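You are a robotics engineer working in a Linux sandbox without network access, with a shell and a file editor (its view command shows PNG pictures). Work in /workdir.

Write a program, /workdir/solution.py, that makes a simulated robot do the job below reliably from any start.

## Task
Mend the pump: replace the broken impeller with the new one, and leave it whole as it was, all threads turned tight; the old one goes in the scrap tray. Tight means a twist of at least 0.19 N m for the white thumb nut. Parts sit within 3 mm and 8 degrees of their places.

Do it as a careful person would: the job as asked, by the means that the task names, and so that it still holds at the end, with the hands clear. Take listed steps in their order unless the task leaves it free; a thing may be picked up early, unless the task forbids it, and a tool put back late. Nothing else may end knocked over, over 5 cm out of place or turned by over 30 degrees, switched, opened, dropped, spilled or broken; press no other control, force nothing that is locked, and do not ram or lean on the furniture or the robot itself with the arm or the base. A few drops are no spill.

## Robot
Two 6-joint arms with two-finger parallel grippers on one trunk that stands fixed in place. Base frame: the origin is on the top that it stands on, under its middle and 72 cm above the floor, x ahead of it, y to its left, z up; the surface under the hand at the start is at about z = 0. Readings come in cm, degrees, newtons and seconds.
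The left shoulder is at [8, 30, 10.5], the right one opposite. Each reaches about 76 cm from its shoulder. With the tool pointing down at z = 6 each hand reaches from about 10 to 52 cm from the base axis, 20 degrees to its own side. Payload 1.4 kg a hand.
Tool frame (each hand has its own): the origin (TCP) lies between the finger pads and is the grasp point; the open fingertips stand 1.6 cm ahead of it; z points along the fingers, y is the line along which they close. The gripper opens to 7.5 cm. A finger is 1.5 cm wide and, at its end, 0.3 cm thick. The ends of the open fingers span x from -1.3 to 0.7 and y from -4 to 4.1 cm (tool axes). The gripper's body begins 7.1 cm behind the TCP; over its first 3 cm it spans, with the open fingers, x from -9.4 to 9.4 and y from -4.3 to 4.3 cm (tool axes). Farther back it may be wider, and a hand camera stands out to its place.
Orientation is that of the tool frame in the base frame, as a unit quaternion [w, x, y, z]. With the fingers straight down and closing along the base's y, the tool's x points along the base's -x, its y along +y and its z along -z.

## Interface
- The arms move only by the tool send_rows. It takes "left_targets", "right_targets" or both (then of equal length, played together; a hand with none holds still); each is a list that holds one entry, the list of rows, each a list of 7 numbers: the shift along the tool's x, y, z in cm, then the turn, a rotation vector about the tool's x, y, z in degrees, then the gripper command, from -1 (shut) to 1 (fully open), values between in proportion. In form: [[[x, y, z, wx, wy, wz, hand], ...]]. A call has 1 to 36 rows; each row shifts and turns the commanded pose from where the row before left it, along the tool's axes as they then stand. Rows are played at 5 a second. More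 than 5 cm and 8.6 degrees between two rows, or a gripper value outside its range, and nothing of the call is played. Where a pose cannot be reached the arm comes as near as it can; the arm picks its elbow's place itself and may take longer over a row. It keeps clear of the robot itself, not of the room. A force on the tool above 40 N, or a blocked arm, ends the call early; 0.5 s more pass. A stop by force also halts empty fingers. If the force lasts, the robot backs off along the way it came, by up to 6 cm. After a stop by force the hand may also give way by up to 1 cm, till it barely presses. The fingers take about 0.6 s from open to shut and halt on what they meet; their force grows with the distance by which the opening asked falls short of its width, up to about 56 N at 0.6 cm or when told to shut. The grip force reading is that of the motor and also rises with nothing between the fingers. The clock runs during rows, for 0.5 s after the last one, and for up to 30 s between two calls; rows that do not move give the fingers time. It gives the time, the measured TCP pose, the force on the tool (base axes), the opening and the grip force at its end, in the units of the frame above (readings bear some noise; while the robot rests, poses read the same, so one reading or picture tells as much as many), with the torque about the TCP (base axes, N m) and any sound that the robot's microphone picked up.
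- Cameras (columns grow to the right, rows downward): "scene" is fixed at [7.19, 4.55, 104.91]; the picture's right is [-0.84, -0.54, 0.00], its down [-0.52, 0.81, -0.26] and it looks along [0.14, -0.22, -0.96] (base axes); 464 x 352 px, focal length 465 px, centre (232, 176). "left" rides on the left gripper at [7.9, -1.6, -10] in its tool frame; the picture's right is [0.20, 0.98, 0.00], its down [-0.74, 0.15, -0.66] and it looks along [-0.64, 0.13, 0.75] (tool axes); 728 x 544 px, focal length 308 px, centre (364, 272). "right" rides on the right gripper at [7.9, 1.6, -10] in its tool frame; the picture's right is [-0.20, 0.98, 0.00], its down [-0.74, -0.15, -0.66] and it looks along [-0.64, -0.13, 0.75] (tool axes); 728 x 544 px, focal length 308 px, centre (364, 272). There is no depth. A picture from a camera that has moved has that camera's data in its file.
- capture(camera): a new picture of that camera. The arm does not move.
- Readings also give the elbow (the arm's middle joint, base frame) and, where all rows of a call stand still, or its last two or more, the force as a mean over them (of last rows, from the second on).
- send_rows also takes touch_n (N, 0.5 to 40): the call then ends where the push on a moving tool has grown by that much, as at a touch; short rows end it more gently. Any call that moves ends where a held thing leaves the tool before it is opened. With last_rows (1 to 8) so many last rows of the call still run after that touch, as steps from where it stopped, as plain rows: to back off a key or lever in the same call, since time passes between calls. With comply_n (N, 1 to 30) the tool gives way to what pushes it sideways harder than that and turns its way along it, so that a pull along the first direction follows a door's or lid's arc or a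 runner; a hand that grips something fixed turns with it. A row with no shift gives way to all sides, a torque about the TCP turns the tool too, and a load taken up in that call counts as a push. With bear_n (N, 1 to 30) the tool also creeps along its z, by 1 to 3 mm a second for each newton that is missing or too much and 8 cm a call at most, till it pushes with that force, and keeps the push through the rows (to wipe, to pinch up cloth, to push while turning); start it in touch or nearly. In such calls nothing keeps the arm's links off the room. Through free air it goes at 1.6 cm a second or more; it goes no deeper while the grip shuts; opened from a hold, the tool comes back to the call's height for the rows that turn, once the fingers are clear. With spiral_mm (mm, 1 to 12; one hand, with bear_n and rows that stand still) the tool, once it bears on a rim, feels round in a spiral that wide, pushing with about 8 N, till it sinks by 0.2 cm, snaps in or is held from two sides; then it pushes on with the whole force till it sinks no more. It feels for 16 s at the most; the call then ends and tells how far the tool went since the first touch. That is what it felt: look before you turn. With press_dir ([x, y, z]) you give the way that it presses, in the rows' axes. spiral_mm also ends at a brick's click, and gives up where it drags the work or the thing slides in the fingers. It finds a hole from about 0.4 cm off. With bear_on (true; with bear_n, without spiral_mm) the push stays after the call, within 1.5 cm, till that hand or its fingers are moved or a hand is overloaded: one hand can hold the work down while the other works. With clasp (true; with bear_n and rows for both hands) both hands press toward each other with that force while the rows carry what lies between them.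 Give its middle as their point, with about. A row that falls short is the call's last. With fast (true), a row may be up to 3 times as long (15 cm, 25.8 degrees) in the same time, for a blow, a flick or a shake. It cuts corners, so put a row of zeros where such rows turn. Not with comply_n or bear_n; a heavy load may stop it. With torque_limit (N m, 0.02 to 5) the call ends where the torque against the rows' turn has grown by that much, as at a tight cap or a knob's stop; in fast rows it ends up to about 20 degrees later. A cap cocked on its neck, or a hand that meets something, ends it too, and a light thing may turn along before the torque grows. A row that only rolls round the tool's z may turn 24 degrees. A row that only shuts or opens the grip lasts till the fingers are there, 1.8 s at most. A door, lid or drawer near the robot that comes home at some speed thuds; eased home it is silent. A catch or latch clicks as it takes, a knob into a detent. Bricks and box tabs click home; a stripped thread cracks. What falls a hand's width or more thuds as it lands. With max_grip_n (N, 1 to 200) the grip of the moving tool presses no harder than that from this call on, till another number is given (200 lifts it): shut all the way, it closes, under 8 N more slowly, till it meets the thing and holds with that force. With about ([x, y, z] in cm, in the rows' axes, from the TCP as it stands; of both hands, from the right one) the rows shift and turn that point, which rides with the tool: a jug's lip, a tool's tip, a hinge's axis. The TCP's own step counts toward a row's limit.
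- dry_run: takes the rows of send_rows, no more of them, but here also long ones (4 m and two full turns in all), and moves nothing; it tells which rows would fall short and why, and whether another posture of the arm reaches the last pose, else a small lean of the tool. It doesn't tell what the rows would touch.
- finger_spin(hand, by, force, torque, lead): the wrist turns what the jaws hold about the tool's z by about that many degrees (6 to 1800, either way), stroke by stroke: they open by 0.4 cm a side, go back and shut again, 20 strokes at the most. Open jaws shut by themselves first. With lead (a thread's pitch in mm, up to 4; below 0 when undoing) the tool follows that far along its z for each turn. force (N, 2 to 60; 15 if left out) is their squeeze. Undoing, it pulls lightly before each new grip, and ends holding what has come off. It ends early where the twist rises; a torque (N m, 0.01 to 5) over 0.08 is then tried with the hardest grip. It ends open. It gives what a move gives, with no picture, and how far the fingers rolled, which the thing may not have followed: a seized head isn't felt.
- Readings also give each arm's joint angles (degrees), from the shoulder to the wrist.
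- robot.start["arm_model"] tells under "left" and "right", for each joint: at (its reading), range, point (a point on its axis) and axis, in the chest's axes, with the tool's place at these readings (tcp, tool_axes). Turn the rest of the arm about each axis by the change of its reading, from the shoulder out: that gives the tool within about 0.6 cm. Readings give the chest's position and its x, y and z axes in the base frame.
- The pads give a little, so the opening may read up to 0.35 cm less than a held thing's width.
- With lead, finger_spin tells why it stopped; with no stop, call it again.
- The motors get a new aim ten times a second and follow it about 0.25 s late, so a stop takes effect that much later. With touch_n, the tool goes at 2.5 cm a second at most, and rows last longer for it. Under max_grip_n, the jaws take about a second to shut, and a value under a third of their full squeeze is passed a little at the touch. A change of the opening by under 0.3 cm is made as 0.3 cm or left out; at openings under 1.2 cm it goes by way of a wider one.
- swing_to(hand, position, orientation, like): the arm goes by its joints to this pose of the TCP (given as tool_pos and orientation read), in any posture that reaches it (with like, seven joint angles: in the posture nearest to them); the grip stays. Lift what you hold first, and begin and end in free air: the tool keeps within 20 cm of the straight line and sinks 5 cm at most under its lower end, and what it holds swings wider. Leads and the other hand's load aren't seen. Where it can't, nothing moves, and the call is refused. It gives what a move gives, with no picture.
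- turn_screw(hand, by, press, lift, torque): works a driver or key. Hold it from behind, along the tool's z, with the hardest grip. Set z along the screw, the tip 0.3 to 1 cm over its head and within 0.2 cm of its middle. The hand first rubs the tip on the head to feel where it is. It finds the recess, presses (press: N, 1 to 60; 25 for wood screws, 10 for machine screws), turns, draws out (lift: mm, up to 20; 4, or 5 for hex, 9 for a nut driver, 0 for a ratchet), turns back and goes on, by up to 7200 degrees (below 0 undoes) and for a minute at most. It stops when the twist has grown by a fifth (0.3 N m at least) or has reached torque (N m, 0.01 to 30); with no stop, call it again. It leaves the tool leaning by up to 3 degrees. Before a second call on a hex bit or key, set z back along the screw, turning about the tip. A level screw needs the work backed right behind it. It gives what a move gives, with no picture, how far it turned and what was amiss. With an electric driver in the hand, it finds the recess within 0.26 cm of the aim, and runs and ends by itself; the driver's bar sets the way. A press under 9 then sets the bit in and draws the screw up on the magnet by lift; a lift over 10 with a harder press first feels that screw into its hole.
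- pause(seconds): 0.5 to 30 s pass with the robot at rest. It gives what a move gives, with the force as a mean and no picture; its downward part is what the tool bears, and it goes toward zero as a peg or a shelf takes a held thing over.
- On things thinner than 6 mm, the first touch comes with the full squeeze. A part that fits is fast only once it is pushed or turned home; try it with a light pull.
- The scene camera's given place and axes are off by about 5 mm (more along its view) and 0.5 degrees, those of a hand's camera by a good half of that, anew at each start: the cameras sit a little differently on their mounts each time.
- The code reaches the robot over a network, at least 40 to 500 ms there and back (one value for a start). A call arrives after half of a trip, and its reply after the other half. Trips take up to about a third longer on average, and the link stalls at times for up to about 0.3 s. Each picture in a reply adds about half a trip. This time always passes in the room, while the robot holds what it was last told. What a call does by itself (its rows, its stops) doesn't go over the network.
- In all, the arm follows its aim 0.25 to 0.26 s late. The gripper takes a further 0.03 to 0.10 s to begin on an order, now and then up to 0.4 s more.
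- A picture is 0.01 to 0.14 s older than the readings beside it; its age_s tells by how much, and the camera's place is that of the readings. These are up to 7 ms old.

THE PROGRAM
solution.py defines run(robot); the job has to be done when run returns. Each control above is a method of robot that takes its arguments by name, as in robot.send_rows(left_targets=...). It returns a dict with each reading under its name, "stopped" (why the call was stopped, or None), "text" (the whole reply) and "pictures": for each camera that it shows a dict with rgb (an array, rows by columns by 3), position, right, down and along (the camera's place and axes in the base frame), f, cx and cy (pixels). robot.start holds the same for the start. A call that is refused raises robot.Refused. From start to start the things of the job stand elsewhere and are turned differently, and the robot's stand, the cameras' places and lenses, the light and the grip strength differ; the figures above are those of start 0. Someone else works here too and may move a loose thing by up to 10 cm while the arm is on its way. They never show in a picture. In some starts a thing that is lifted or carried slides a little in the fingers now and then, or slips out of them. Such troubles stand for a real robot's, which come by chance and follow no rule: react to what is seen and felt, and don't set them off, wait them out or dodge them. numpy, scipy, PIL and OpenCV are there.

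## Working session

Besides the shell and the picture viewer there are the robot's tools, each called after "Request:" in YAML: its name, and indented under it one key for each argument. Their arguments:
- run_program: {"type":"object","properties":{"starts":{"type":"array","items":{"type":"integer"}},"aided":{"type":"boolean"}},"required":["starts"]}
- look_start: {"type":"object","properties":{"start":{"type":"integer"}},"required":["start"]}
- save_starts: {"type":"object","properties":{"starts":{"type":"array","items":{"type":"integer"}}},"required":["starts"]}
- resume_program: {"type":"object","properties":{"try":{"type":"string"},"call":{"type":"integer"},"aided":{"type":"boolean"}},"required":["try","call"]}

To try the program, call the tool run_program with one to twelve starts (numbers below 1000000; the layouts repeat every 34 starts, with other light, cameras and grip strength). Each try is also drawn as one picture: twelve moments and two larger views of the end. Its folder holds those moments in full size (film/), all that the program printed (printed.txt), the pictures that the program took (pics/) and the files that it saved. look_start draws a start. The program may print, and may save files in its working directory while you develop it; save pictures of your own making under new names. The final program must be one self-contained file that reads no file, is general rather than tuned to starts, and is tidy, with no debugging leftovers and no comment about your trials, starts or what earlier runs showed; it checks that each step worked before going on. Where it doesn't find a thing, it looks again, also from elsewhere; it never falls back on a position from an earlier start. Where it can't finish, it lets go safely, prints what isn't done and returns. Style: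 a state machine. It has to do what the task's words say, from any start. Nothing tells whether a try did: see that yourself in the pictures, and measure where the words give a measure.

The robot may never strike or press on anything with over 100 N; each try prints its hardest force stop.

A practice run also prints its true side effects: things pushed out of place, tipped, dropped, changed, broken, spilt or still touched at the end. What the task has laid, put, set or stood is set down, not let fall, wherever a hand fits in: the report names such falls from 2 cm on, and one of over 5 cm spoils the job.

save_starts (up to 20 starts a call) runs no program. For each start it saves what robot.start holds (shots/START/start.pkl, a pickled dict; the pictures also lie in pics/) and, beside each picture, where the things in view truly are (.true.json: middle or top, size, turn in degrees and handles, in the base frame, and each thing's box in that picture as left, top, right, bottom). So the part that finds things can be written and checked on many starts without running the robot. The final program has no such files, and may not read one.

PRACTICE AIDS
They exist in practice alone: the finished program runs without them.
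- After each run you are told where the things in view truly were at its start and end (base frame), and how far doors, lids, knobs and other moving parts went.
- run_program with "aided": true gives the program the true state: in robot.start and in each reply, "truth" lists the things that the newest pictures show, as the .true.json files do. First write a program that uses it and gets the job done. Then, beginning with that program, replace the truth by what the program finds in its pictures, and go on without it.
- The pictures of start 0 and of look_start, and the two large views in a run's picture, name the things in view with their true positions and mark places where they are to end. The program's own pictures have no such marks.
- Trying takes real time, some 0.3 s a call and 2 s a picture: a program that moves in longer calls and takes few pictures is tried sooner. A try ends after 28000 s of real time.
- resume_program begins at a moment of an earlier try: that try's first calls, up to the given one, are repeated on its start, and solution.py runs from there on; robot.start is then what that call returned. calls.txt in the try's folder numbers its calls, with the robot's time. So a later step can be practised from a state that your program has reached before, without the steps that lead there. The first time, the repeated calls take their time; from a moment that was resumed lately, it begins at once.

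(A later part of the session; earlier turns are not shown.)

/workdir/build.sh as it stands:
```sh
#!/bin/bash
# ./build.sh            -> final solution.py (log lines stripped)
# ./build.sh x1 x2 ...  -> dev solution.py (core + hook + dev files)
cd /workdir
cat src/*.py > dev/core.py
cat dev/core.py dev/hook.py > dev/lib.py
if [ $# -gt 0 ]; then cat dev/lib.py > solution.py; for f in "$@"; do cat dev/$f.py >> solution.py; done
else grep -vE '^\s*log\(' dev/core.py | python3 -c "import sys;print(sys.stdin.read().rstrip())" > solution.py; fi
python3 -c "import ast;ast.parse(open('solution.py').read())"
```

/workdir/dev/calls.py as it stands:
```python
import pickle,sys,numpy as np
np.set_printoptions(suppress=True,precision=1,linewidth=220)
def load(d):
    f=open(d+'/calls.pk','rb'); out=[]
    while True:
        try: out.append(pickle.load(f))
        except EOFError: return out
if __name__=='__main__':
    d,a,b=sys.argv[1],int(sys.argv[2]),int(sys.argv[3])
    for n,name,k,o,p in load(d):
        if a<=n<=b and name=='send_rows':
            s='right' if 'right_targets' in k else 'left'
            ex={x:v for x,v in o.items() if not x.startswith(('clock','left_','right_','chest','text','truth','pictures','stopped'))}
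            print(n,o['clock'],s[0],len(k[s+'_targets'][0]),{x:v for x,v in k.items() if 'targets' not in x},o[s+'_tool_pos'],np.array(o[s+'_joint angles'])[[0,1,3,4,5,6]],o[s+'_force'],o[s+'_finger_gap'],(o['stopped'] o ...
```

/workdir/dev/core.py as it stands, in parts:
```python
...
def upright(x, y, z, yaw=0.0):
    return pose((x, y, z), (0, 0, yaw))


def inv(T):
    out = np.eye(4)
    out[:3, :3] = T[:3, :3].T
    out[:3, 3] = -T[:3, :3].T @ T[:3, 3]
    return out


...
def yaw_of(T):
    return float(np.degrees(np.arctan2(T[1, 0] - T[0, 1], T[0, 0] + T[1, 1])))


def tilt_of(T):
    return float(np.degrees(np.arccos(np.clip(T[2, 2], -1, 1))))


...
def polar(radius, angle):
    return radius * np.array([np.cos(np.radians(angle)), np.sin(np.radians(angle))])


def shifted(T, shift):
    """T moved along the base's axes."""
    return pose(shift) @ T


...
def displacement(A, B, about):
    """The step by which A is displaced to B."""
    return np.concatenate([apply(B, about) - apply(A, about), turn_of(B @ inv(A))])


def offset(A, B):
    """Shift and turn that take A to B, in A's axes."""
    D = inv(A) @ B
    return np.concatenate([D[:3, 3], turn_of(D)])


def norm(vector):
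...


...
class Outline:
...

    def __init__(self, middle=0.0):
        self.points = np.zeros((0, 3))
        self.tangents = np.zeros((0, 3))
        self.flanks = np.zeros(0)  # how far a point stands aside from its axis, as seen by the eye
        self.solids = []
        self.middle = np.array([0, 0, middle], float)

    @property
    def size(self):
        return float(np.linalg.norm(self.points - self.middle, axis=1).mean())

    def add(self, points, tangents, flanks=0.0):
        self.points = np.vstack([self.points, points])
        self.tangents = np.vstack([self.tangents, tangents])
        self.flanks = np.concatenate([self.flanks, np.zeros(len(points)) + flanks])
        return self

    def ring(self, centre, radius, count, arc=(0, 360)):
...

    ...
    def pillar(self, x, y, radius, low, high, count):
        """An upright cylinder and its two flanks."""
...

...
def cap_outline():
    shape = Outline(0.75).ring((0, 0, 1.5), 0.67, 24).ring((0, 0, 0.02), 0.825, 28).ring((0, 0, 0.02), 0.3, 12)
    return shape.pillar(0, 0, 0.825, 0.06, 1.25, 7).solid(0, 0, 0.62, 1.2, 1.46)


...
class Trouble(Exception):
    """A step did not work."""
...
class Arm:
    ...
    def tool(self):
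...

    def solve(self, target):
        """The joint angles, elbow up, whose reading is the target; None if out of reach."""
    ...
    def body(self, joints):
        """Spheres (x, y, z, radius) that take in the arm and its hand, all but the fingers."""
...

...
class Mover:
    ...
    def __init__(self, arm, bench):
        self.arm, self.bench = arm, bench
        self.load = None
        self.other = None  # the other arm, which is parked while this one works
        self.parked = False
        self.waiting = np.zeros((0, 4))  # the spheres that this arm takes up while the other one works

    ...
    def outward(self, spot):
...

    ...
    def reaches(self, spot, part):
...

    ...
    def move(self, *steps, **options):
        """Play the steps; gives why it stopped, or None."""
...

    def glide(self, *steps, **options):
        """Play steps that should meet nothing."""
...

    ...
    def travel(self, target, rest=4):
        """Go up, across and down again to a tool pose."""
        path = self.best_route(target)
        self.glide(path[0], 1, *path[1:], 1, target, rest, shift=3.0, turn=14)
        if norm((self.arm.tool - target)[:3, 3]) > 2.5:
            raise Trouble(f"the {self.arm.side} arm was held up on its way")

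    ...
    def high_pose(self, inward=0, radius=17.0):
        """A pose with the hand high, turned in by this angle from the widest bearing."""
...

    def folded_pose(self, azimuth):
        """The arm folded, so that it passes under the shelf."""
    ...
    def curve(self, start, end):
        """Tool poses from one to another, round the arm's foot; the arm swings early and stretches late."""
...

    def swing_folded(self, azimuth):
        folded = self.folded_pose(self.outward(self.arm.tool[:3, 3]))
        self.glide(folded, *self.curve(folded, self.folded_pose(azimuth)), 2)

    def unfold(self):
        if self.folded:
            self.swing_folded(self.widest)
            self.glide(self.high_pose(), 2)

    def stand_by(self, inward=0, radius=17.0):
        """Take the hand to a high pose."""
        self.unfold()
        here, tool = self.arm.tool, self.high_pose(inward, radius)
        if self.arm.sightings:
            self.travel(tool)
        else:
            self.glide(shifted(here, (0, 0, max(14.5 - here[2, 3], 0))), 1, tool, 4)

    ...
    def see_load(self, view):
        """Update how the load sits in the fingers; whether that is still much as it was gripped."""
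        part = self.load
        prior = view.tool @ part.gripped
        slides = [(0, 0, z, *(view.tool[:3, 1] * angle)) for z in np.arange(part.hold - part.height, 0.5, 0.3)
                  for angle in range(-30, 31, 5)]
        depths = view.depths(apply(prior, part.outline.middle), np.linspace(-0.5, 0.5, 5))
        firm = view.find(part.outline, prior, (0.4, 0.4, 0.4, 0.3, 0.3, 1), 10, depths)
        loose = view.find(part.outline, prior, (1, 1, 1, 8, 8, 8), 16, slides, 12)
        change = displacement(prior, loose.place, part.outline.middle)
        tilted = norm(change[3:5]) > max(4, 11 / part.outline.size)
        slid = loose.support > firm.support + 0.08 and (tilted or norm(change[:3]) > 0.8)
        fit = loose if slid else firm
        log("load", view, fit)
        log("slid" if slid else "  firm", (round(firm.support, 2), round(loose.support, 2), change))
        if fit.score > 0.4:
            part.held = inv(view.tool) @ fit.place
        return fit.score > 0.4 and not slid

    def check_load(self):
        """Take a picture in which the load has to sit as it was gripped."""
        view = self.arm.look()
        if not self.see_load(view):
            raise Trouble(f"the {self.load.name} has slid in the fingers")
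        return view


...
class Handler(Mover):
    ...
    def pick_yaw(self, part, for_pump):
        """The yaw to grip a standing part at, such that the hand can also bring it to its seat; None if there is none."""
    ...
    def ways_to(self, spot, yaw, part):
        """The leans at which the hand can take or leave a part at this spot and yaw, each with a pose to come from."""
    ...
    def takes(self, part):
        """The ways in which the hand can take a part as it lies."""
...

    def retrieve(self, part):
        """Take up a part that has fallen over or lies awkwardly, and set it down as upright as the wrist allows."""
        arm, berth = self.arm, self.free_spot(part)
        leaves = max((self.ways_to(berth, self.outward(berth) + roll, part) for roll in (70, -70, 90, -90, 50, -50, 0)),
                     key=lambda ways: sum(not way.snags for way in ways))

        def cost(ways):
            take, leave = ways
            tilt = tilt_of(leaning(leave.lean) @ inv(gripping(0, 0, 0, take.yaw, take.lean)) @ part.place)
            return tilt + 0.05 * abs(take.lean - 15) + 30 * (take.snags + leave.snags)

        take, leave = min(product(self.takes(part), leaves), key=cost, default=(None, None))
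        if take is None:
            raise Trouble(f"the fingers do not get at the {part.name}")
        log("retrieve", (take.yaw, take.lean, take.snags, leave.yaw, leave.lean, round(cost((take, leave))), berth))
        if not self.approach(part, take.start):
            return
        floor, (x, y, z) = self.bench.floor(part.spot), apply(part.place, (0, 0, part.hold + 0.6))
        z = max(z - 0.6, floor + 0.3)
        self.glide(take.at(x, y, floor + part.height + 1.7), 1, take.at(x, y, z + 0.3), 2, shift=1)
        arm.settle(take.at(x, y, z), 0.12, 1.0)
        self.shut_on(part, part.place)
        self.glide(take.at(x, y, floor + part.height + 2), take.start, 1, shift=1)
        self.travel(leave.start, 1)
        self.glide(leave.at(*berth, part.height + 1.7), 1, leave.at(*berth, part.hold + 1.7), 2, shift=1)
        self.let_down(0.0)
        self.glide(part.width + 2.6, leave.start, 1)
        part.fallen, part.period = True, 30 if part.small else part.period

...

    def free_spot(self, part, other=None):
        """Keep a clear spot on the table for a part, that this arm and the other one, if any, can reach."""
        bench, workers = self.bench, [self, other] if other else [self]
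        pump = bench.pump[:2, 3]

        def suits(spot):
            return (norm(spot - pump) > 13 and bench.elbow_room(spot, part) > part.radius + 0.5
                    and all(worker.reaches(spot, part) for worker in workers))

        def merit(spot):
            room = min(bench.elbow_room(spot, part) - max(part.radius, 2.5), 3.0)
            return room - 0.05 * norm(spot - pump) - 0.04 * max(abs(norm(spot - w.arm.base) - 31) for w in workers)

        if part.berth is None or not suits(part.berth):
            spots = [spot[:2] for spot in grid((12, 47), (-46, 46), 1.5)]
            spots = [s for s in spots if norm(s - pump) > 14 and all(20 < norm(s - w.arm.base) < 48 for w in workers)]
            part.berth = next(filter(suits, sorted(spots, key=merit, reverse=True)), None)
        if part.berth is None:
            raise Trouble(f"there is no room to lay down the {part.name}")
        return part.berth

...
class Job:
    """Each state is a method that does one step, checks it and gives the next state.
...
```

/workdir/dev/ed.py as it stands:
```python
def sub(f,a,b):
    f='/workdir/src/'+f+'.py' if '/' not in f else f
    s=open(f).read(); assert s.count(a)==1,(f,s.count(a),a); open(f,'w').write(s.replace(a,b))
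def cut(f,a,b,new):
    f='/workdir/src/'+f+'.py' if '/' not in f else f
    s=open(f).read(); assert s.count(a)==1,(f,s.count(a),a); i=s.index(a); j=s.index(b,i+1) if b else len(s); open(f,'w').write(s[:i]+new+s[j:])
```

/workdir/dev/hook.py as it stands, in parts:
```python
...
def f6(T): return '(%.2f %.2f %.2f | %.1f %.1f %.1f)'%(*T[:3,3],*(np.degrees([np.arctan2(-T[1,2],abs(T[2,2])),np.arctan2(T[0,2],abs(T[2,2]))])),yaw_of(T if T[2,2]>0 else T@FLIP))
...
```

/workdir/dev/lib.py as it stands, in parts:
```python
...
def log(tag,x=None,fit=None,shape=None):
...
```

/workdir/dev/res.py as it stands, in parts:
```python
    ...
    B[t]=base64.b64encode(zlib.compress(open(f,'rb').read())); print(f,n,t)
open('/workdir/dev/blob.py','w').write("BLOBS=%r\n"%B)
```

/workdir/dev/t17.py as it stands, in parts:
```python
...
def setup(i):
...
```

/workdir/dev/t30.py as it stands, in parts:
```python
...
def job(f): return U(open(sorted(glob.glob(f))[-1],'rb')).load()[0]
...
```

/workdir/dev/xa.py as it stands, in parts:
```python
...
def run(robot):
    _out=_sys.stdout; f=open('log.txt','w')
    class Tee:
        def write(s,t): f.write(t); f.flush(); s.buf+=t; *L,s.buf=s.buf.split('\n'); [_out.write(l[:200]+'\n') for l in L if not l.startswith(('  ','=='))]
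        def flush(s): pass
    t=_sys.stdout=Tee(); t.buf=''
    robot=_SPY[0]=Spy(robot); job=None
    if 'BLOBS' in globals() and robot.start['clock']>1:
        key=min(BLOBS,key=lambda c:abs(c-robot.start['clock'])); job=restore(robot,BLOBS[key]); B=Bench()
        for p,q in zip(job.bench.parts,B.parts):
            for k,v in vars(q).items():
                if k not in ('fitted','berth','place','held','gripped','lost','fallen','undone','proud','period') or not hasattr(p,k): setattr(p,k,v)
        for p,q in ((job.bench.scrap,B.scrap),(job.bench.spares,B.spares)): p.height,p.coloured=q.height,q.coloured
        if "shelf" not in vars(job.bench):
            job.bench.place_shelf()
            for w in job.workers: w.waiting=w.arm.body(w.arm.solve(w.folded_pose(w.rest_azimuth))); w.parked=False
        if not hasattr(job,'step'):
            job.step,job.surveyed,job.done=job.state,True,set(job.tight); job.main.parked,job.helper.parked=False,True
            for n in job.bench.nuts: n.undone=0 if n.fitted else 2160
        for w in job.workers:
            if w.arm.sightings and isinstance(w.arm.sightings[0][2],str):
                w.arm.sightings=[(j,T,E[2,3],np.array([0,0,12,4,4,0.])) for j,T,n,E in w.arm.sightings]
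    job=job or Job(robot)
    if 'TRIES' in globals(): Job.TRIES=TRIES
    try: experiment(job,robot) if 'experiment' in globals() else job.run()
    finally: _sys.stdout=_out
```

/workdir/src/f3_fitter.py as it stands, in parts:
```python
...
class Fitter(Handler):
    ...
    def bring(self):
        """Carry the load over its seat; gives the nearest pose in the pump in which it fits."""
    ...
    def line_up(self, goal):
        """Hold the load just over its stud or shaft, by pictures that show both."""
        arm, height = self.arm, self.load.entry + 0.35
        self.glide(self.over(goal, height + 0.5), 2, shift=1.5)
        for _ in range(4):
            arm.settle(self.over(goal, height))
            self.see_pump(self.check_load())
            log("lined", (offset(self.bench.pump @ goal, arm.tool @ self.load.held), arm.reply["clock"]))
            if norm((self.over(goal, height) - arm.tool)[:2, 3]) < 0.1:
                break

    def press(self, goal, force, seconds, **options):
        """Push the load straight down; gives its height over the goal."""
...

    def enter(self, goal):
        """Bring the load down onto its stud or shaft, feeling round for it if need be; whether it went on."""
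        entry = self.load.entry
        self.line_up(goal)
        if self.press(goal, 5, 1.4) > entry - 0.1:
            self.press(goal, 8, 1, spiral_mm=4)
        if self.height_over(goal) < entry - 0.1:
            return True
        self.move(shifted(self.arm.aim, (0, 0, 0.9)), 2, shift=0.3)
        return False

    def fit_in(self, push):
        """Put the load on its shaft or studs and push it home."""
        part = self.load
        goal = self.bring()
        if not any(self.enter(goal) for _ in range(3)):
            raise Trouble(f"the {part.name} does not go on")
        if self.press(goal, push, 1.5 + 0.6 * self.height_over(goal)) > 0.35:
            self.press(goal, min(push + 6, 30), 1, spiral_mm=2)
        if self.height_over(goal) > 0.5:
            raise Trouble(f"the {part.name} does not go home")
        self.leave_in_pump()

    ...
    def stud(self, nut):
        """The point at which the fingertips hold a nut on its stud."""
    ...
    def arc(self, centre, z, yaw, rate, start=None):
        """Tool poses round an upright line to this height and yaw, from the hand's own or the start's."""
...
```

```bash
cd /workdir; cat > /tmp/e5.py <<'EOF'
import sys; sys.path.insert(0,'/workdir/dev')
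from ed import *
sub('c_shapes','ring((0, 0, 0.02), 0.825, 28)','ring((0, 0, 0.02), 0.85, 28)')
sub('c_shapes','pillar(0, 0, 0.825, 0.06','pillar(0, 0, 0.84, 0.06')
cut('f1_mover','''        change = displacement(prior, loose''','''    def check_load''','''        fit = loose if loose.support > firm.support + 0.08 else firm
        change = displacement(prior, fit.place, part.outline.middle)
        slid = fit is loose and (norm(change[:3]) > 0.8 or norm(change[3:5]) > max(4, 11 / part.outline.size))
        log("load", view, fit)
        log("slid" if slid else "  firm", (round(firm.support, 2), round(loose.support, 2), change))
        if fit.score > 0.4:
            part.held = inv(view.tool) @ fit.place
        return fit.score > 0.4 and not slid

''')
cut('f3_fitter','''    def enter(self''','''        if self.press(goal, push''','''    def enter(self, goal, in_doubt=False):
        """Bring the load down onto its stud or shaft, feeling round for it if need be; whether it went on.

        A picture misjudges depth most. Where the load lands beside its hole, the height of landing tells by how much.
        """
        entry, aim = self.load.entry, goal
        for spiral in (5, 7, 9):
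            self.line_up(aim)
            height = landed = self.press(goal, 5, 1.4)
            if landed > entry - 0.1 or in_doubt:
                height = self.press(goal, 8, 1, spiral_mm=spiral)
            if height < max(entry - 0.1, landed - 0.18):
                return True
            self.move(shifted(self.arm.aim, (0, 0, 0.9)), 2, shift=0.3)
            too_far = 1.15 * np.clip(landed - entry, -0.3, 0.3)
            aim = shifted(goal, (*polar(-too_far, yaw_of(self.grip) - yaw_of(self.bench.pump)), 0))
        return False

    def fit_in(self, push):
        """Put the load on its shaft or studs and push it home."""
        part = self.load
        goal = self.bring()
        if not self.enter(goal):
            raise Trouble(f"the {part.name} does not go on")
''')
sub('f3_fitter','1, spiral_mm=2)','1, spiral_mm=4)')
sub('f3_fitter','''        for _ in range(4):
            self.glide(*self.arc(self.stud(nut), 10.8, start, 14), 2, turn=24)
            if not self.enter(nut.seat @ upright(0, 0, 0, yaw_of(arm.tool @ nut.held) - yaw_of(self.bench.pump))):
                continue
''','''        for attempt in range(4):
            self.glide(*self.arc(self.stud(nut), 10.8, start, 14), 2, turn=24)
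            facing = yaw_of(arm.tool @ nut.held) - yaw_of(self.bench.pump)
            if not self.enter(nut.seat @ upright(0, 0, 0, facing), in_doubt=attempt > 0):
                break
''')
EOF
python3 /tmp/e5.py; ./build.sh xa; python3 dev/mock.py 0 26 | cut -c1-200; sed -n '/def fit_in/,/def leave_in_pump/p' src/f3_fitter.py; ls runs/022_start372/state* | tail -12; tail -25 runs/022_start372/log.txt | cut -c1-180
```

```text
0 sim 991s calls 397 cpu 17s apart 2.3 shelf 3.0 The pump is mended. |  [] 
26 sim 1006s calls 407 cpu 26s apart 1.8 shelf 3.6 The pump is mended. |  [] 
    def fit_in(self, push):
        """Put the load on its shaft or studs and push it home."""
        part = self.load
        goal = self.bring()
        if not self.enter(goal):
            raise Trouble(f"the {part.name} does not go on")
        if self.press(goal, push, 1.5 + 0.6 * self.height_over(goal)) > 0.35:
            self.press(goal, min(push + 6, 30), 1, spiral_mm=4)
        if self.height_over(goal) > 0.5:
            raise Trouble(f"the {part.name} does not go home")
        self.leave_in_pump()

    def leave_in_pump(self):
runs/022_start372/state_400_put_in_order.pk
runs/022_start372/state_400_screw_on_nut.pk
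runs/022_start372/state_405_back_off.pk
runs/022_start372/state_405_put_in_order.pk
runs/022_start372/state_405_screw_on_nut.pk
runs/022_start372/state_410_back_off.pk
runs/022_start372/state_410_put_in_order.pk
runs/022_start372/state_410_screw_on_nut.pk
runs/022_start372/state_415_back_off.pk
runs/022_start372/state_415_put_in_order.pk
runs/022_start372/state_415_screw_on_nut.pk
runs/022_start372/state_420_give_up.pk
  #392 see search 0.73 n=60 (2.66 5.44 -0.00 | 0.0 0.0 146.5) | nut[3.9,5.8,0.8]y-87t180
== screw_on_nut #392 t=890.2
screw_on_nut: the thumb nut 2 is out of reach
== back_off #395 t=901.4
== put_in_order #395 t=901.4
== screw_on_nut #395 t=901.4
screw_on_nut: the thumb nut 2 is out of reach
== back_off #400 t=911.8
== put_in_order #400 t=911.8
== screw_on_nut #400 t=911.8
screw_on_nut: the thumb nut 2 is out of reach
== back_off #405 t=922.1
== put_in_order #405 t=922.1
== screw_on_nut #405 t=922.1
screw_on_nut: the thumb nut 2 is out of reach
== back_off #410 t=932.4
== put_in_order #410 t=932.4
== screw_on_nut #410 t=932.4
screw_on_nut: the thumb nut 2 is out of reach
== back_off #415 t=942.7
== put_in_order #415 t=942.7
== screw_on_nut #415 t=942.7
screw_on_nut: the thumb nut 2 is out of reach
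== give_up #420 t=953.0
Stopped at screw_on_nut. Not done: thumb nut 2, thumb nut 3.
```

```bash
cd /workdir; python3 - <<'EOF'
import sys; sys.path.insert(0,'/workdir/dev')
from ed import *
cut('/workdir/dev/xa.py','''        if "shelf" not in vars(job.bench):''','''    job=job or Job(robot)''','''        upgrade(job)
''')
open('/workdir/dev/hook.py','a').write('''def upgrade(job):
    for w in job.workers:
        a=w.arm
        if not hasattr(a,'checked'):
            a.checked=a.mount is not None; a.mount=a.given_mount if a.mount is None else a.mount
            w.waiting=a.body(a.solve(w.folded_pose(w.rest_azimuth)))
    return job
''')
EOF
./build.sh xa; cat > dev/t41.py <<'EOF'
from t30 import *
import time
J=upgrade(job('runs/022_start372/state_392_screw_on_nut.pk')); p=J.bench.nuts[1]; print(f6(p.place),tilt_of(p.place),p.spot)
for w in J.workers:
    t=time.time(); T=w.takes(p); print(w.arm.side,w is J.main,[(round(k.yaw),k.lean,k.snags,k.start[:2,3].round(0).tolist()) for k in T],time.time()-t)
J=upgrade(job('runs/022_start373/state_*_give_up.pk'))
for p in J.bench.nuts:
  if p.place is not None:
    print(p.name,f6(p.place),J.main.pick_yaw(p,True))
    for w in J.workers:
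        t=time.time(); T=w.takes(p); print(w.arm.side,w is J.main,len(T),sum(not k.snags for k in T),time.time()-t)
EOF
python3 dev/t41.py; cat dev/res.py
```

```text
(2.66 5.44 -0.00 | 0.0 0.0 146.5) 0.010564399228289247 [2.7 5.4]
right True [] 0.03259921073913574
left False [(-138, 42, 9, [9.0, 11.0])] 0.06737327575683594
thumb nut 2 (22.66 -16.29 0.07 | 0.0 -0.0 80.0) None
right True 17 16 0.22313547134399414
left False 16 16 0.3336374759674072
thumb nut 3 (39.15 -0.77 0.01 | 0.0 -0.0 1.9) 11.402264853401505
right True 36 34 0.4261298179626465
left False 11 10 0.35613155364990234
import sys,base64,zlib,os,re
B={}
for f in sys.argv[1:]:
    n=int(re.search(r'state_(\d+)',f).group(1)); t=[float(l.split()[1]) for l in open(os.path.dirname(f)+'/calls.txt') if l.split()[0]==str(n)][0]
    B[t]=base64.b64encode(zlib.compress(open(f,'rb').read())); print(f,n,t)
open('/workdir/dev/blob.py','w').write("BLOBS=%r\n"%B)
```

```bash
cd /workdir; python3 dev/res.py runs/022_start372/state_392_screw_on_nut.pk; ./build.sh blob xa
```

```text
runs/022_start372/state_392_screw_on_nut.pk 392 890.2
```

Request:
resume_program:
  try: "022_start372"
  call: 392
  aided: true

```text
start 372: the program ran to its end; ended at 915 s after 17 calls; force stops 0; side effects: none; picture: runs/023_start372/film.png
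truly, at the start (base frame, cm): drain pump body middle [18.7, -9.8, 5.2], turned -146.0 degrees; new impeller middle [25.3, 14.6, 1.9], turned -102.0 degrees; grey pump cover middle [19.3, -10.7, 10.0], turned -146.0 degrees; orange shaft cap middle [18.7, -9.8, 10.3], turned -146.0 degrees; white thumb nut middle [21.7, -14.2, 9.2], turned -146.0 degrees; white thumb nut middle [21.0, -4.9, 9.2], turned -146.0 degrees; white thumb nut middle [13.3, -10.2, 9.2], turned -146.0 degrees; scrap tray top [23.9, -41.1, 0.4], turned -86.0 degrees; blue spares tray middle [25.3, 14.6, 0.6], turned -102.0 degrees; scrap tray middle [23.9, -41.1, 1.3], turned -86.0 degrees; pump leaflet middle [58.6, -13.4, 13.3], turned -87.0 degrees
truly, at the end (base frame, cm): drain pump body middle [19.0, -12.4, 5.2], turned -155.0 degrees; grey pump cover middle [19.5, -13.4, 10.0], turned -155.0 degrees; orange shaft cap middle [19.0, -12.4, 10.3], turned -150.0 degrees; white thumb nut middle [21.3, -17.3, 9.2], turned 150.0 degrees; white thumb nut middle [3.9, 5.8, 0.8], turned -87.0 degrees; white thumb nut middle [37.4, -30.5, 0.8], turned -165.0 degrees; scrap tray middle [23.9, -41.1, 1.3], turned -86.0 degrees; blue spares tray middle [25.3, 14.6, 0.6], turned -102.0 degrees; pump leaflet middle [58.6, -13.4, 13.3], turned -87.0 degrees
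screw_on_nut: the left arm was stopped: stopped in row 3 (left hand): the arm was blocked (forearm on something outside); the commanded pose is now the measured one
screw_on_nut: the left arm was stopped: stopped in row 2 (left hand): the arm was blocked (forearm on something outside); the commanded pose is now the measured one
screw_on_nut: the left arm was stopped: stopped in row 2 (left hand): the arm was blocked (forearm on something outside); the commanded pose is now the measured one
screw_on_nut: the left arm was stopped: stopped in row 2 (left hand): the arm was blocked (forearm on something outside); the commanded pose is now the measured one
screw_on_nut: the left arm was stopped: stopped in row 2 (left hand): the arm was blocked (forearm on something outside); the commanded pose is now the measured one
screw_on_nut: the left arm was stopped: stopped in row 2 (left hand): the arm was blocked (forearm on something outside); the commanded pose is now the measured one
Stopped at screw_on_nut. Not done: thumb nut 2, thumb nut 3.
```

```bash
cd /workdir; head -30 runs/023_start372/log.txt | cut -c1-200; python3 dev/calls.py runs/023_start372 390 410 | cut -c1-260
```

```text
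== screw_on_nut #392 t=890.2
  #394 retrieve (np.float64(-137.74806174791047), 42, 9, -76.50946558009092, 42, 271, array([12.,  5.]))
screw_on_nut: the left arm was stopped: stopped in row 3 (left hand): the arm was blocked (forearm on something outside); the commanded pose is now the measured one
== back_off #396 t=900.1
== put_in_order #397 t=900.1
== screw_on_nut #397 t=900.1
screw_on_nut: the left arm was stopped: stopped in row 2 (left hand): the arm was blocked (forearm on something outside); the commanded pose is now the measured one
== back_off #398 t=900.1
== put_in_order #399 t=900.1
== screw_on_nut #399 t=900.1
screw_on_nut: the left arm was stopped: stopped in row 2 (left hand): the arm was blocked (forearm on something outside); the commanded pose is now the measured one
== back_off #400 t=900.1
== put_in_order #401 t=900.1
== screw_on_nut #401 t=900.1
screw_on_nut: the left arm was stopped: stopped in row 2 (left hand): the arm was blocked (forearm on something outside); the commanded pose is now the measured one
== back_off #402 t=900.1
== put_in_order #403 t=900.1
== screw_on_nut #403 t=900.1
screw_on_nut: the left arm was stopped: stopped in row 2 (left hand): the arm was blocked (forearm on something outside); the commanded pose is now the measured one
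== back_off #404 t=900.1
== put_in_order #405 t=900.1
== screw_on_nut #405 t=900.1
screw_on_nut: the left arm was stopped: stopped in row 2 (left hand): the arm was blocked (forearm on something outside); the commanded pose is now the measured one
== give_up #406 t=900.1
Stopped at screw_on_nut. Not done: thumb nut 2, thumb nut 3.
393 897.3 r 31 {'fast': True} [22.25, -39.02, 15.08] [-29.9 -12.1 109.   79.6  89.7   2.4] [-1.3, 0.1, -2.6] 7.49  {"right joints allow a turn about the tool's z of": [120.0, -130.0]}
394 900.1 r 11 {} [28.14, -42.49, 14.08] [-30.4 -49.4 147.4  22.9  89.2   2.3] [0.8, -0.3, 2.2] 7.49  {"right joints allow a turn about the tool's z of": [120.0, -130.0]}
395 901.7 l 1 {} [28.86, 29.95, 9.25] [  2.9 -45.2 149.2  29.6  93.4  -1.7] [-0.1, 0.2, 1.0] 5.0  {"left joints allow a turn about the tool's z of": [130.0, -130.0]}
396 903.0 l 26 {'fast': True} [28.59, 29.94, 10.58] [  3.3 -36.1 138.6  40.6  93.9  -1.7] [-1.4, 0.8, 1.3] 5.0 stopped in row 3 (left hand): the arm was blocked (forearm o {"left joints allow a turn about the tool's z of": [130.0, -130.0], 'the left forearm le
397 903.7 l 1 {} [28.57, 29.97, 10.49] [  3.3 -35.9 138.6  40.7  93.8  -1.7] [-1.3, 0.7, -1.7] 6.52 stopped in row 1 (left hand): the arm was blocked; the comma {"left joints allow a turn about the tool's z of": [130.0, -130.0], 'the left forearm leant on some
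398 904.8 l 21 {'fast': True} [27.63, 30.04, 10.49] [  3.2 -35.8 137.5  44.1  93.8  -1.7] [-1.5, 0.8, 1.5] 6.52 stopped in row 2 (left hand): the arm was blocked (forearm o {"left joints allow a turn about the tool's z of": [130.0, -130.0], 'the left forearm l
399 905.7 l 1 {} [27.67, 30.02, 10.49] [  3.2 -35.8 137.6  44.   93.8  -1.7] [-1.9, 0.3, 1.5] 7.49  {"left joints allow a turn about the tool's z of": [130.0, -130.0], 'the left forearm leant on something, up to 5 N': '', 'hardest press of base, trunk or arm s
400 906.7 l 19 {'fast': True} [27.11, 30.04, 10.48] [  3.2 -35.8 137.   46.   93.7  -1.8] [-0.7, 0.3, 1.9] 7.49 stopped in row 2 (left hand): the arm was blocked (forearm o {"left joints allow a turn about the tool's z of": [130.0, -130.0], 'the left forearm l
401 907.5 l 1 {} [27.15, 30.04, 10.5] [  3.2 -35.8 137.1  45.8  93.7  -1.8] [-0.9, 0.0, 1.1] 7.49  {"left joints allow a turn about the tool's z of": [130.0, -130.0], 'hardest press of base, trunk or arm so far': '74 N', 'stops so far': 4}
402 908.5 l 19 {'fast': True} [26.39, 30.06, 10.56] [  3.1 -35.7 136.2  48.5  93.6  -1.8] [-2.8, 1.0, 2.5] 7.49 stopped in row 2 (left hand): the arm was blocked (forearm o {"left joints allow a turn about the tool's z of": [130.0, -130.0], 'the left forearm l
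403 909.3 l 1 {} [26.49, 30.06, 10.5] [  3.1 -35.7 136.4  48.   93.6  -1.8] [-1.7, 0.5, 1.1] 7.49  {"left joints allow a turn about the tool's z of": [130.0, -130.0], 'the left forearm leant on something, up to 7 N': '', 'hardest press of base, trunk or arm so
404 910.4 l 19 {'fast': True} [25.94, 30.1, 10.67] [  3.1 -36.1 135.9  50.   93.6  -1.8] [-0.1, 0.8, 1.7] 7.49 stopped in row 2 (left hand): the arm was blocked (forearm o {"left joints allow a turn about the tool's z of": [130.0, -130.0], 'the left forearm le
405 911.1 l 1 {} [25.99, 30.1, 10.62] [  3.1 -35.9 135.9  49.8  93.6  -1.8] [-1.7, -0.6, 2.6] 7.49  {"left joints allow a turn about the tool's z of": [130.0, -130.0], 'hardest press of base, trunk or arm so far': '74 N', 'stops so far': 6}
406 912.1 l 18 {'fast': True} [25.17, 30.1, 10.62] [  3.1 -35.5 134.9  52.7  93.4  -1.8] [-0.3, 0.1, 2.0] 7.49 stopped in row 2 (left hand): the arm was blocked (forearm o {"left joints allow a turn about the tool's z of": [130.0, -130.0], 'the left forearm le
407 912.9 r 1 {} [28.16, -42.5, 14.11] [-30.4 -49.5 147.5  22.7  89.2   2.3] [0.5, -0.5, 0.0] 7.49  {"right joints allow a turn about the tool's z of": [120.0, -130.0], 'the left forearm leant on something, up to 5 N': '', 'hardest press of base, trunk or arm 
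408 913.6 l 1 {} [25.22, 30.09, 10.62] [  3.1 -35.5 135.   52.5  93.4  -1.8] [-0.8, -0.9, 2.0] 7.49  {"left joints allow a turn about the tool's z of": [130.0, -130.0], 'the left forearm leant on something, up to 4 N': '', 'hardest press of base, trunk or arm 
409 914.9 l 18 {'fast': True} [24.53, 30.11, 10.73] [  3.1 -35.3 134.2  54.9  93.2  -1.8] [-3.9, 0.4, 0.2] 7.49 stopped in row 2 (left hand): the arm was blocked (forearm o {"left joints allow a turn about the tool's z of": [120.0, -130.0], 'the left forearm l
```

View /workdir/runs/023_start372/film.png

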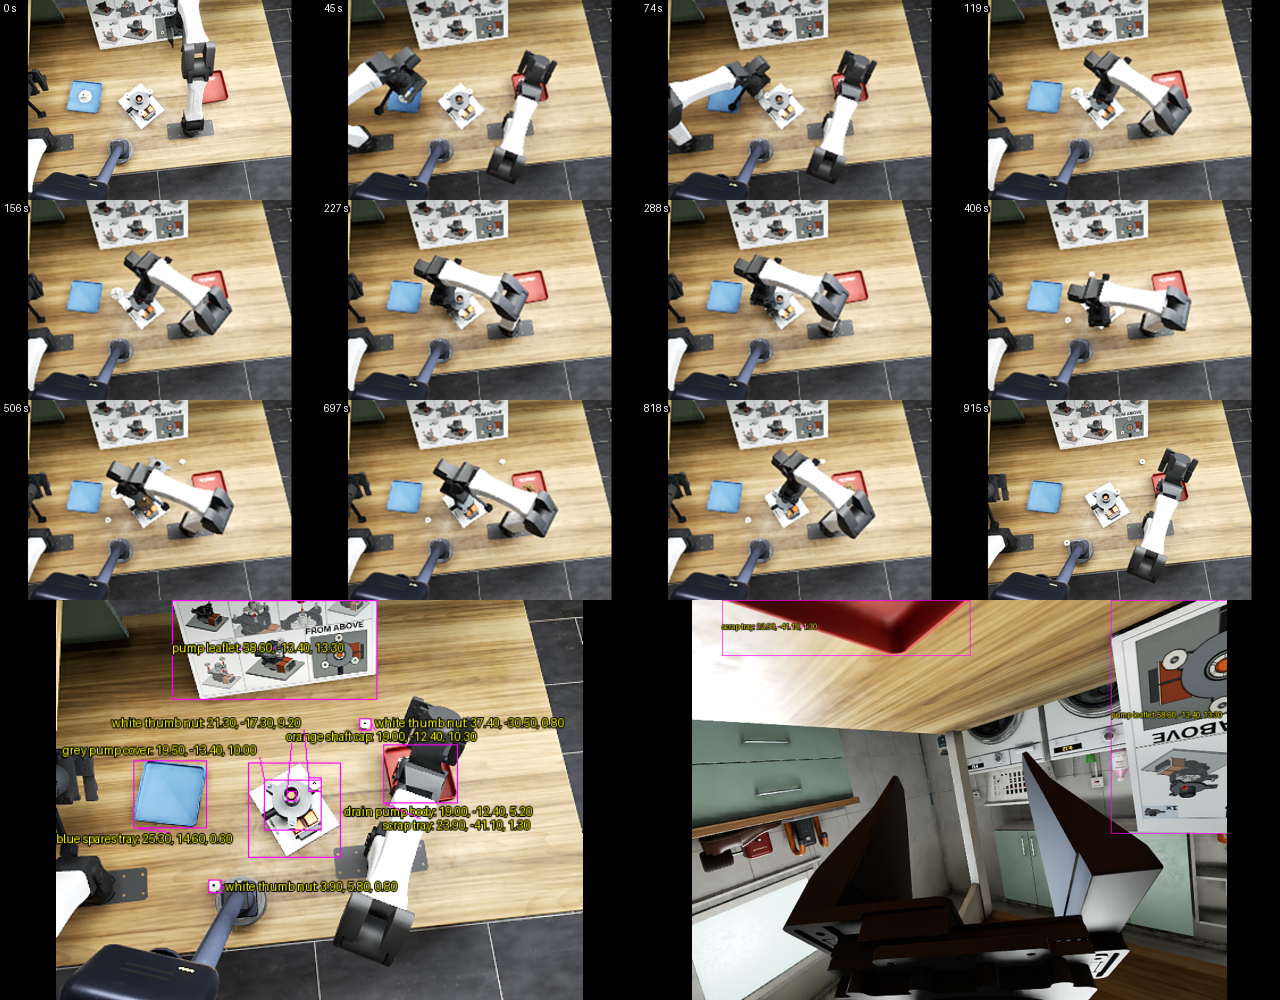

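```bash
cd /workdir; cat > /tmp/e6.py <<'EOF'
import sys; sys.path.insert(0,'/workdir/dev')
from ed import *
sub('d_arm','''    @property
    def aim(self):''','''    def trim(self):
        """In free air the tool rests close to its command; if it doesn't, take up the command from the reading."""
        lag = offset(self.read, self.command)
        if norm(lag[:3]) > 1.0 or norm(lag[3:]) > 3.0:
            log("trim", lag)
            self.command = self.read.copy()

    @property
    def aim(self):''')
sub('f1_mover','''        self.parked = False
        self.waiting''','''        self.folded = self.parked = False
        self.waiting''')
cut('f1_mover','''    @property
    def folded(self):''','''    @property
    def rest_azimuth''','')
sub('f1_mover','''        if norm((self.arm.tool - target)[:3, 3]) > 2.5:''','''        self.arm.trim()
        if norm((self.arm.tool - target)[:3, 3]) > 2.5:''')
cut('f1_mover','''    def swing_folded(self''','''    def stand_by''','''    def swing_folded(self, azimuth):
        folded = self.folded_pose(self.outward(self.arm.tool[:3, 3]))
        self.folded = True
        self.glide(folded, *self.curve(folded, self.folded_pose(azimuth)), 2)
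        self.arm.trim()

    def unfold(self):
        if self.folded:
            self.swing_folded(self.widest)
            self.glide(self.high_pose(), 2)
            self.folded = False

''')
cut('f2_handler','''    def retrieve(self''','''        def cost''','''    def leaves(self, spot, part):
        """The ways in which the hand can leave a part at a spot, at the yaw that allows most."""
        choices = (self.ways_to(spot, self.outward(spot) + roll, part) for roll in (70, -70, 90, -90, 50, -50, 0))
        return max(([way for way in ways if not way.snags] for ways in choices), key=len)

    def retrieve(self, part):
        """Take up a part that has fallen over or lies awkwardly, and set it down as upright as the wrist allows."""
        arm, berth = self.arm, self.free_spot(part, leans=15)

''')
sub('f2_handler','30 * (take.snags + leave.snags)','30 * take.snags')
sub('f2_handler','product(self.takes(part), leaves)','product(self.takes(part), self.leaves(berth, part))')
sub('f2_handler','''    def free_spot(self, part, other=None):
        """Keep a clear spot on the table for a part, that this arm and the other one, if any, can reach."""''','''    def free_spot(self, part, other=None, leans=0):
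        """Keep a clear spot for a part, that this arm reaches, with so many leans, and also the other one, if any."""''')
sub('f2_handler','''                    and all(worker.reaches(spot, part) for worker in workers))''','''                    and all(worker.reaches(spot, part) for worker in workers)
                    and (not leans or len(self.leaves(spot, part)) >= leans))''')
sub('/workdir/dev/hook.py',"        if not hasattr(a,'checked'):","        if 'folded' not in vars(w): w.folded=w.parked\n        if not hasattr(a,'checked'):")
EOF
python3 /tmp/e6.py; ./build.sh xa; cat > dev/t42.py <<'EOF'
from t17 import *
for i in range(0,34,3):
    J=setup(i); b=J.bench; m=J.main; o=f'{i}'
    for p in (b.cover,*b.nuts,b.cap): m.free_spot(p)
    for w in J.workers:
      for p in (b.nuts[0],b.cap,b.cover,b.new):
        t=time.time(); old=p.berth
        try: s=w.free_spot(p,leans=15); o+=f' {w.arm.side[0]}{p.name[:3]}{s.tolist()}{time.time()-t:.0f}s'
        except Trouble: o+=f' {w.arm.side[0]}{p.name[:3]} NONE {time.time()-t:.0f}s'
        p.berth=old
    print(o,flush=True)
EOF
python3 dev/t42.py
```

```text
0 rthu[25.5, -2.5]0s rcap[39.0, -13.0]1s rcov[37.5, -25.0]1s rnew[33.0, 0.5]1s lthu[24.0, -1.0]2s lcap[12.0, 6.5]7s lcov NONE 18s lnew[12.0, 6.5]5s
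3 rthu[27.0, 9.5]14s rcap[27.0, 9.5]11s rcov[40.5, -32.5]1s rnew[12.0, 9.5]13s lthu[27.0, 8.0]1s lcap[27.0, 8.0]1s lcov[12.0, 9.5]7s lnew[27.0, 9.5]5s
6 rthu[36.0, 0.5]3s rcap[36.0, -28.0]1s rcov[36.0, -16.0]1s rnew[36.0, -35.5]2s lthu[37.5, 11.0]6s lcap[37.5, 11.0]2s lcov NONE 43s lnew[36.0, 11.0]64s
9 rthu[36.0, 0.5]2s rcap[37.5, -26.5]1s rcov[36.0, -14.5]3s rnew[39.0, -34.0]1s lthu[37.5, 11.0]6s lcap[37.5, 11.0]2s lcov NONE 21s lnew[36.0, 11.0]45s
12 rthu[12.0, 6.5]11s rcap[37.5, -38.5]1s rcov[13.5, -7.0]7s rnew[39.0, -46.0]1s lthu[12.0, 6.5]2s lcap[12.0, 6.5]2s lcov[16.5, -2.5]16s lnew[12.0, 8.0]2s
15 rthu[24.0, 0.5]25s rcap[12.0, -7.0]2s rcov[39.0, -35.5]2s rnew[36.0, -46.0]9s lthu[18.0, -2.5]1s lcap[12.0, 6.5]18s lcov NONE 13s lnew[12.0, 6.5]5s
18 rthu[37.5, -37.0]10s rcap[37.5, -29.5]1s rcov[42.0, -40.0]1s rnew[37.5, -37.0]1s lthu[25.5, 6.5]9s lcap[25.5, 6.5]9s lcov[18.0, 2.0]12s lnew[25.5, 6.5]13s
Still running in the background as job /tmp/bash_jobs.1000/8bdba141d592 (pid 10629).
```

```bash
cd /workdir; cat /tmp/bash_jobs.1000/8bdba141d592/stdout | tail -6; ls /tmp/bash_jobs.1000/8bdba141d592; sed -n '/def leaves/,/def hold_over/p' src/f2_handler.py
```

```text
18 rthu[37.5, -37.0]10s rcap[37.5, -29.5]1s rcov[42.0, -40.0]1s rnew[37.5, -37.0]1s lthu[25.5, 6.5]9s lcap[25.5, 6.5]9s lcov[18.0, 2.0]12s lnew[25.5, 6.5]13s
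21 rthu[27.0, -29.5]10s rcap[37.5, -34.0]1s rcov[36.0, -22.0]1s rnew[39.0, -41.5]7s lthu[19.5, 45.5]38s lcap[19.5, 45.5]27s lcov NONE 14s lnew NONE 29s
24 rthu[37.5, -29.5]5s rcap[39.0, -32.5]3s rcov[15.0, 8.0]4s rnew[39.0, -32.5]1s lthu[33.0, 11.0]1s lcap[27.0, 6.5]2s lcov[16.5, 6.5]4s lnew[34.5, 11.0]2s
27 rthu[36.0, -32.5]4s rcap[36.0, -32.5]3s rcov[39.0, -22.0]2s rnew[36.0, -32.5]2s lthu[37.5, 14.0]20s lcap[37.5, 14.0]16s lcov NONE 24s lnew[37.5, 12.5]9s
30 rthu[37.5, -4.0]1s rcap[37.5, -4.0]6s rcov[16.5, 6.5]3s rnew[37.5, -5.5]1s lthu[34.5, 42.5]71s lcap[34.5, 42.5]78s lcov[15.0, 6.5]1s lnew NONE 86s
33 rthu[37.5, -41.5]7s rcap[37.5, -41.5]4s rcov[15.0, -7.0]6s rnew[37.5, -41.5]2s lthu[25.5, 2.0]29s lcap[25.5, 2.0]32s lcov[16.5, -2.5]9s lnew[12.0, 6.5]28s
pid
rc
stderr
stdout
waiter
    def leaves(self, spot, part):
        """The ways in which the hand can leave a part at a spot, at the yaw that allows most."""
        choices = (self.ways_to(spot, self.outward(spot) + roll, part) for roll in (70, -70, 90, -90, 50, -50, 0))
        return max(([way for way in ways if not way.snags] for ways in choices), key=len)

    def retrieve(self, part):
        """Take up a part that has fallen over or lies awkwardly, and set it down as upright as the wrist allows."""
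        arm, berth = self.arm, self.free_spot(part, leans=15)

        def cost(ways):
            take, leave = ways
            tilt = tilt_of(leaning(leave.lean) @ inv(gripping(0, 0, 0, take.yaw, take.lean)) @ part.place)
            return tilt + 0.05 * abs(take.lean - 15) + 30 * take.snags

        take, leave = min(product(self.takes(part), self.leaves(berth, part)), key=cost, default=(None, None))
        if take is None:
            raise Trouble(f"the fingers do not get at the {part.name}")
        log("retrieve", (take.yaw, take.lean, take.snags, leave.yaw, leave.lean, round(cost((take, leave))), berth))
        if not self.approach(part, take.start):
            return
        floor, (x, y, z) = self.bench.floor(part.spot), apply(part.place, (0, 0, part.hold + 0.6))
        z = max(z - 0.6, floor + 0.3)
        self.glide(take.at(x, y, floor + part.height + 1.7), 1, take.at(x, y, z + 0.3), 2, shift=1)
        arm.settle(take.at(x, y, z), 0.12, 1.0)
        self.shut_on(part, part.place)
        self.glide(take.at(x, y, floor + part.height + 2), take.start, 1, shift=1)
        self.travel(leave.start, 1)
        self.glide(leave.at(*berth, part.height + 1.7), 1, leave.at(*berth, part.hold + 1.7), 2, shift=1)
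        self.let_down(0.0)
        self.glide(part.width + 2.6, leave.start, 1)
        part.fallen, part.period = True, 30 if part.small else part.period

    # ---- setting down

    def free_spot(self, part, other=None, leans=0):
        """Keep a clear spot for a part, that this arm reaches, with so many leans, and also the other one, if any."""
        bench, workers = self.bench, [self, other] if other else [self]
        pump = bench.pump[:2, 3]

        def suits(spot):
            return (norm(spot - pump) > 13 and bench.elbow_room(spot, part) > part.radius + 0.5
                    and all(worker.reaches(spot, part) for worker in workers)
                    and (not leans or len(self.leaves(spot, part)) >= leans))

        def merit(spot):
            room = min(bench.elbow_room(spot, part) - max(part.radius, 2.5), 3.0)
            return room - 0.05 * norm(spot - pump) - 0.04 * max(abs(norm(spot - w.arm.base) - 31) for w in workers)

        if part.berth is None or not suits(part.berth):
            spots = [spot[:2] for spot in grid((12, 47), (-46, 46), 1.5)]
            spots = [s for s in spots if norm(s - pump) > 14 and all(20 < norm(s - w.arm.base) < 48 for w in workers)]
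            part.berth = next(filter(suits, sorted(spots, key=merit, reverse=True)), None)
        if part.berth is None:
            raise Trouble(f"there is no room to lay down the {part.name}")
        return part.berth

    def hold_over(self, spot):
```

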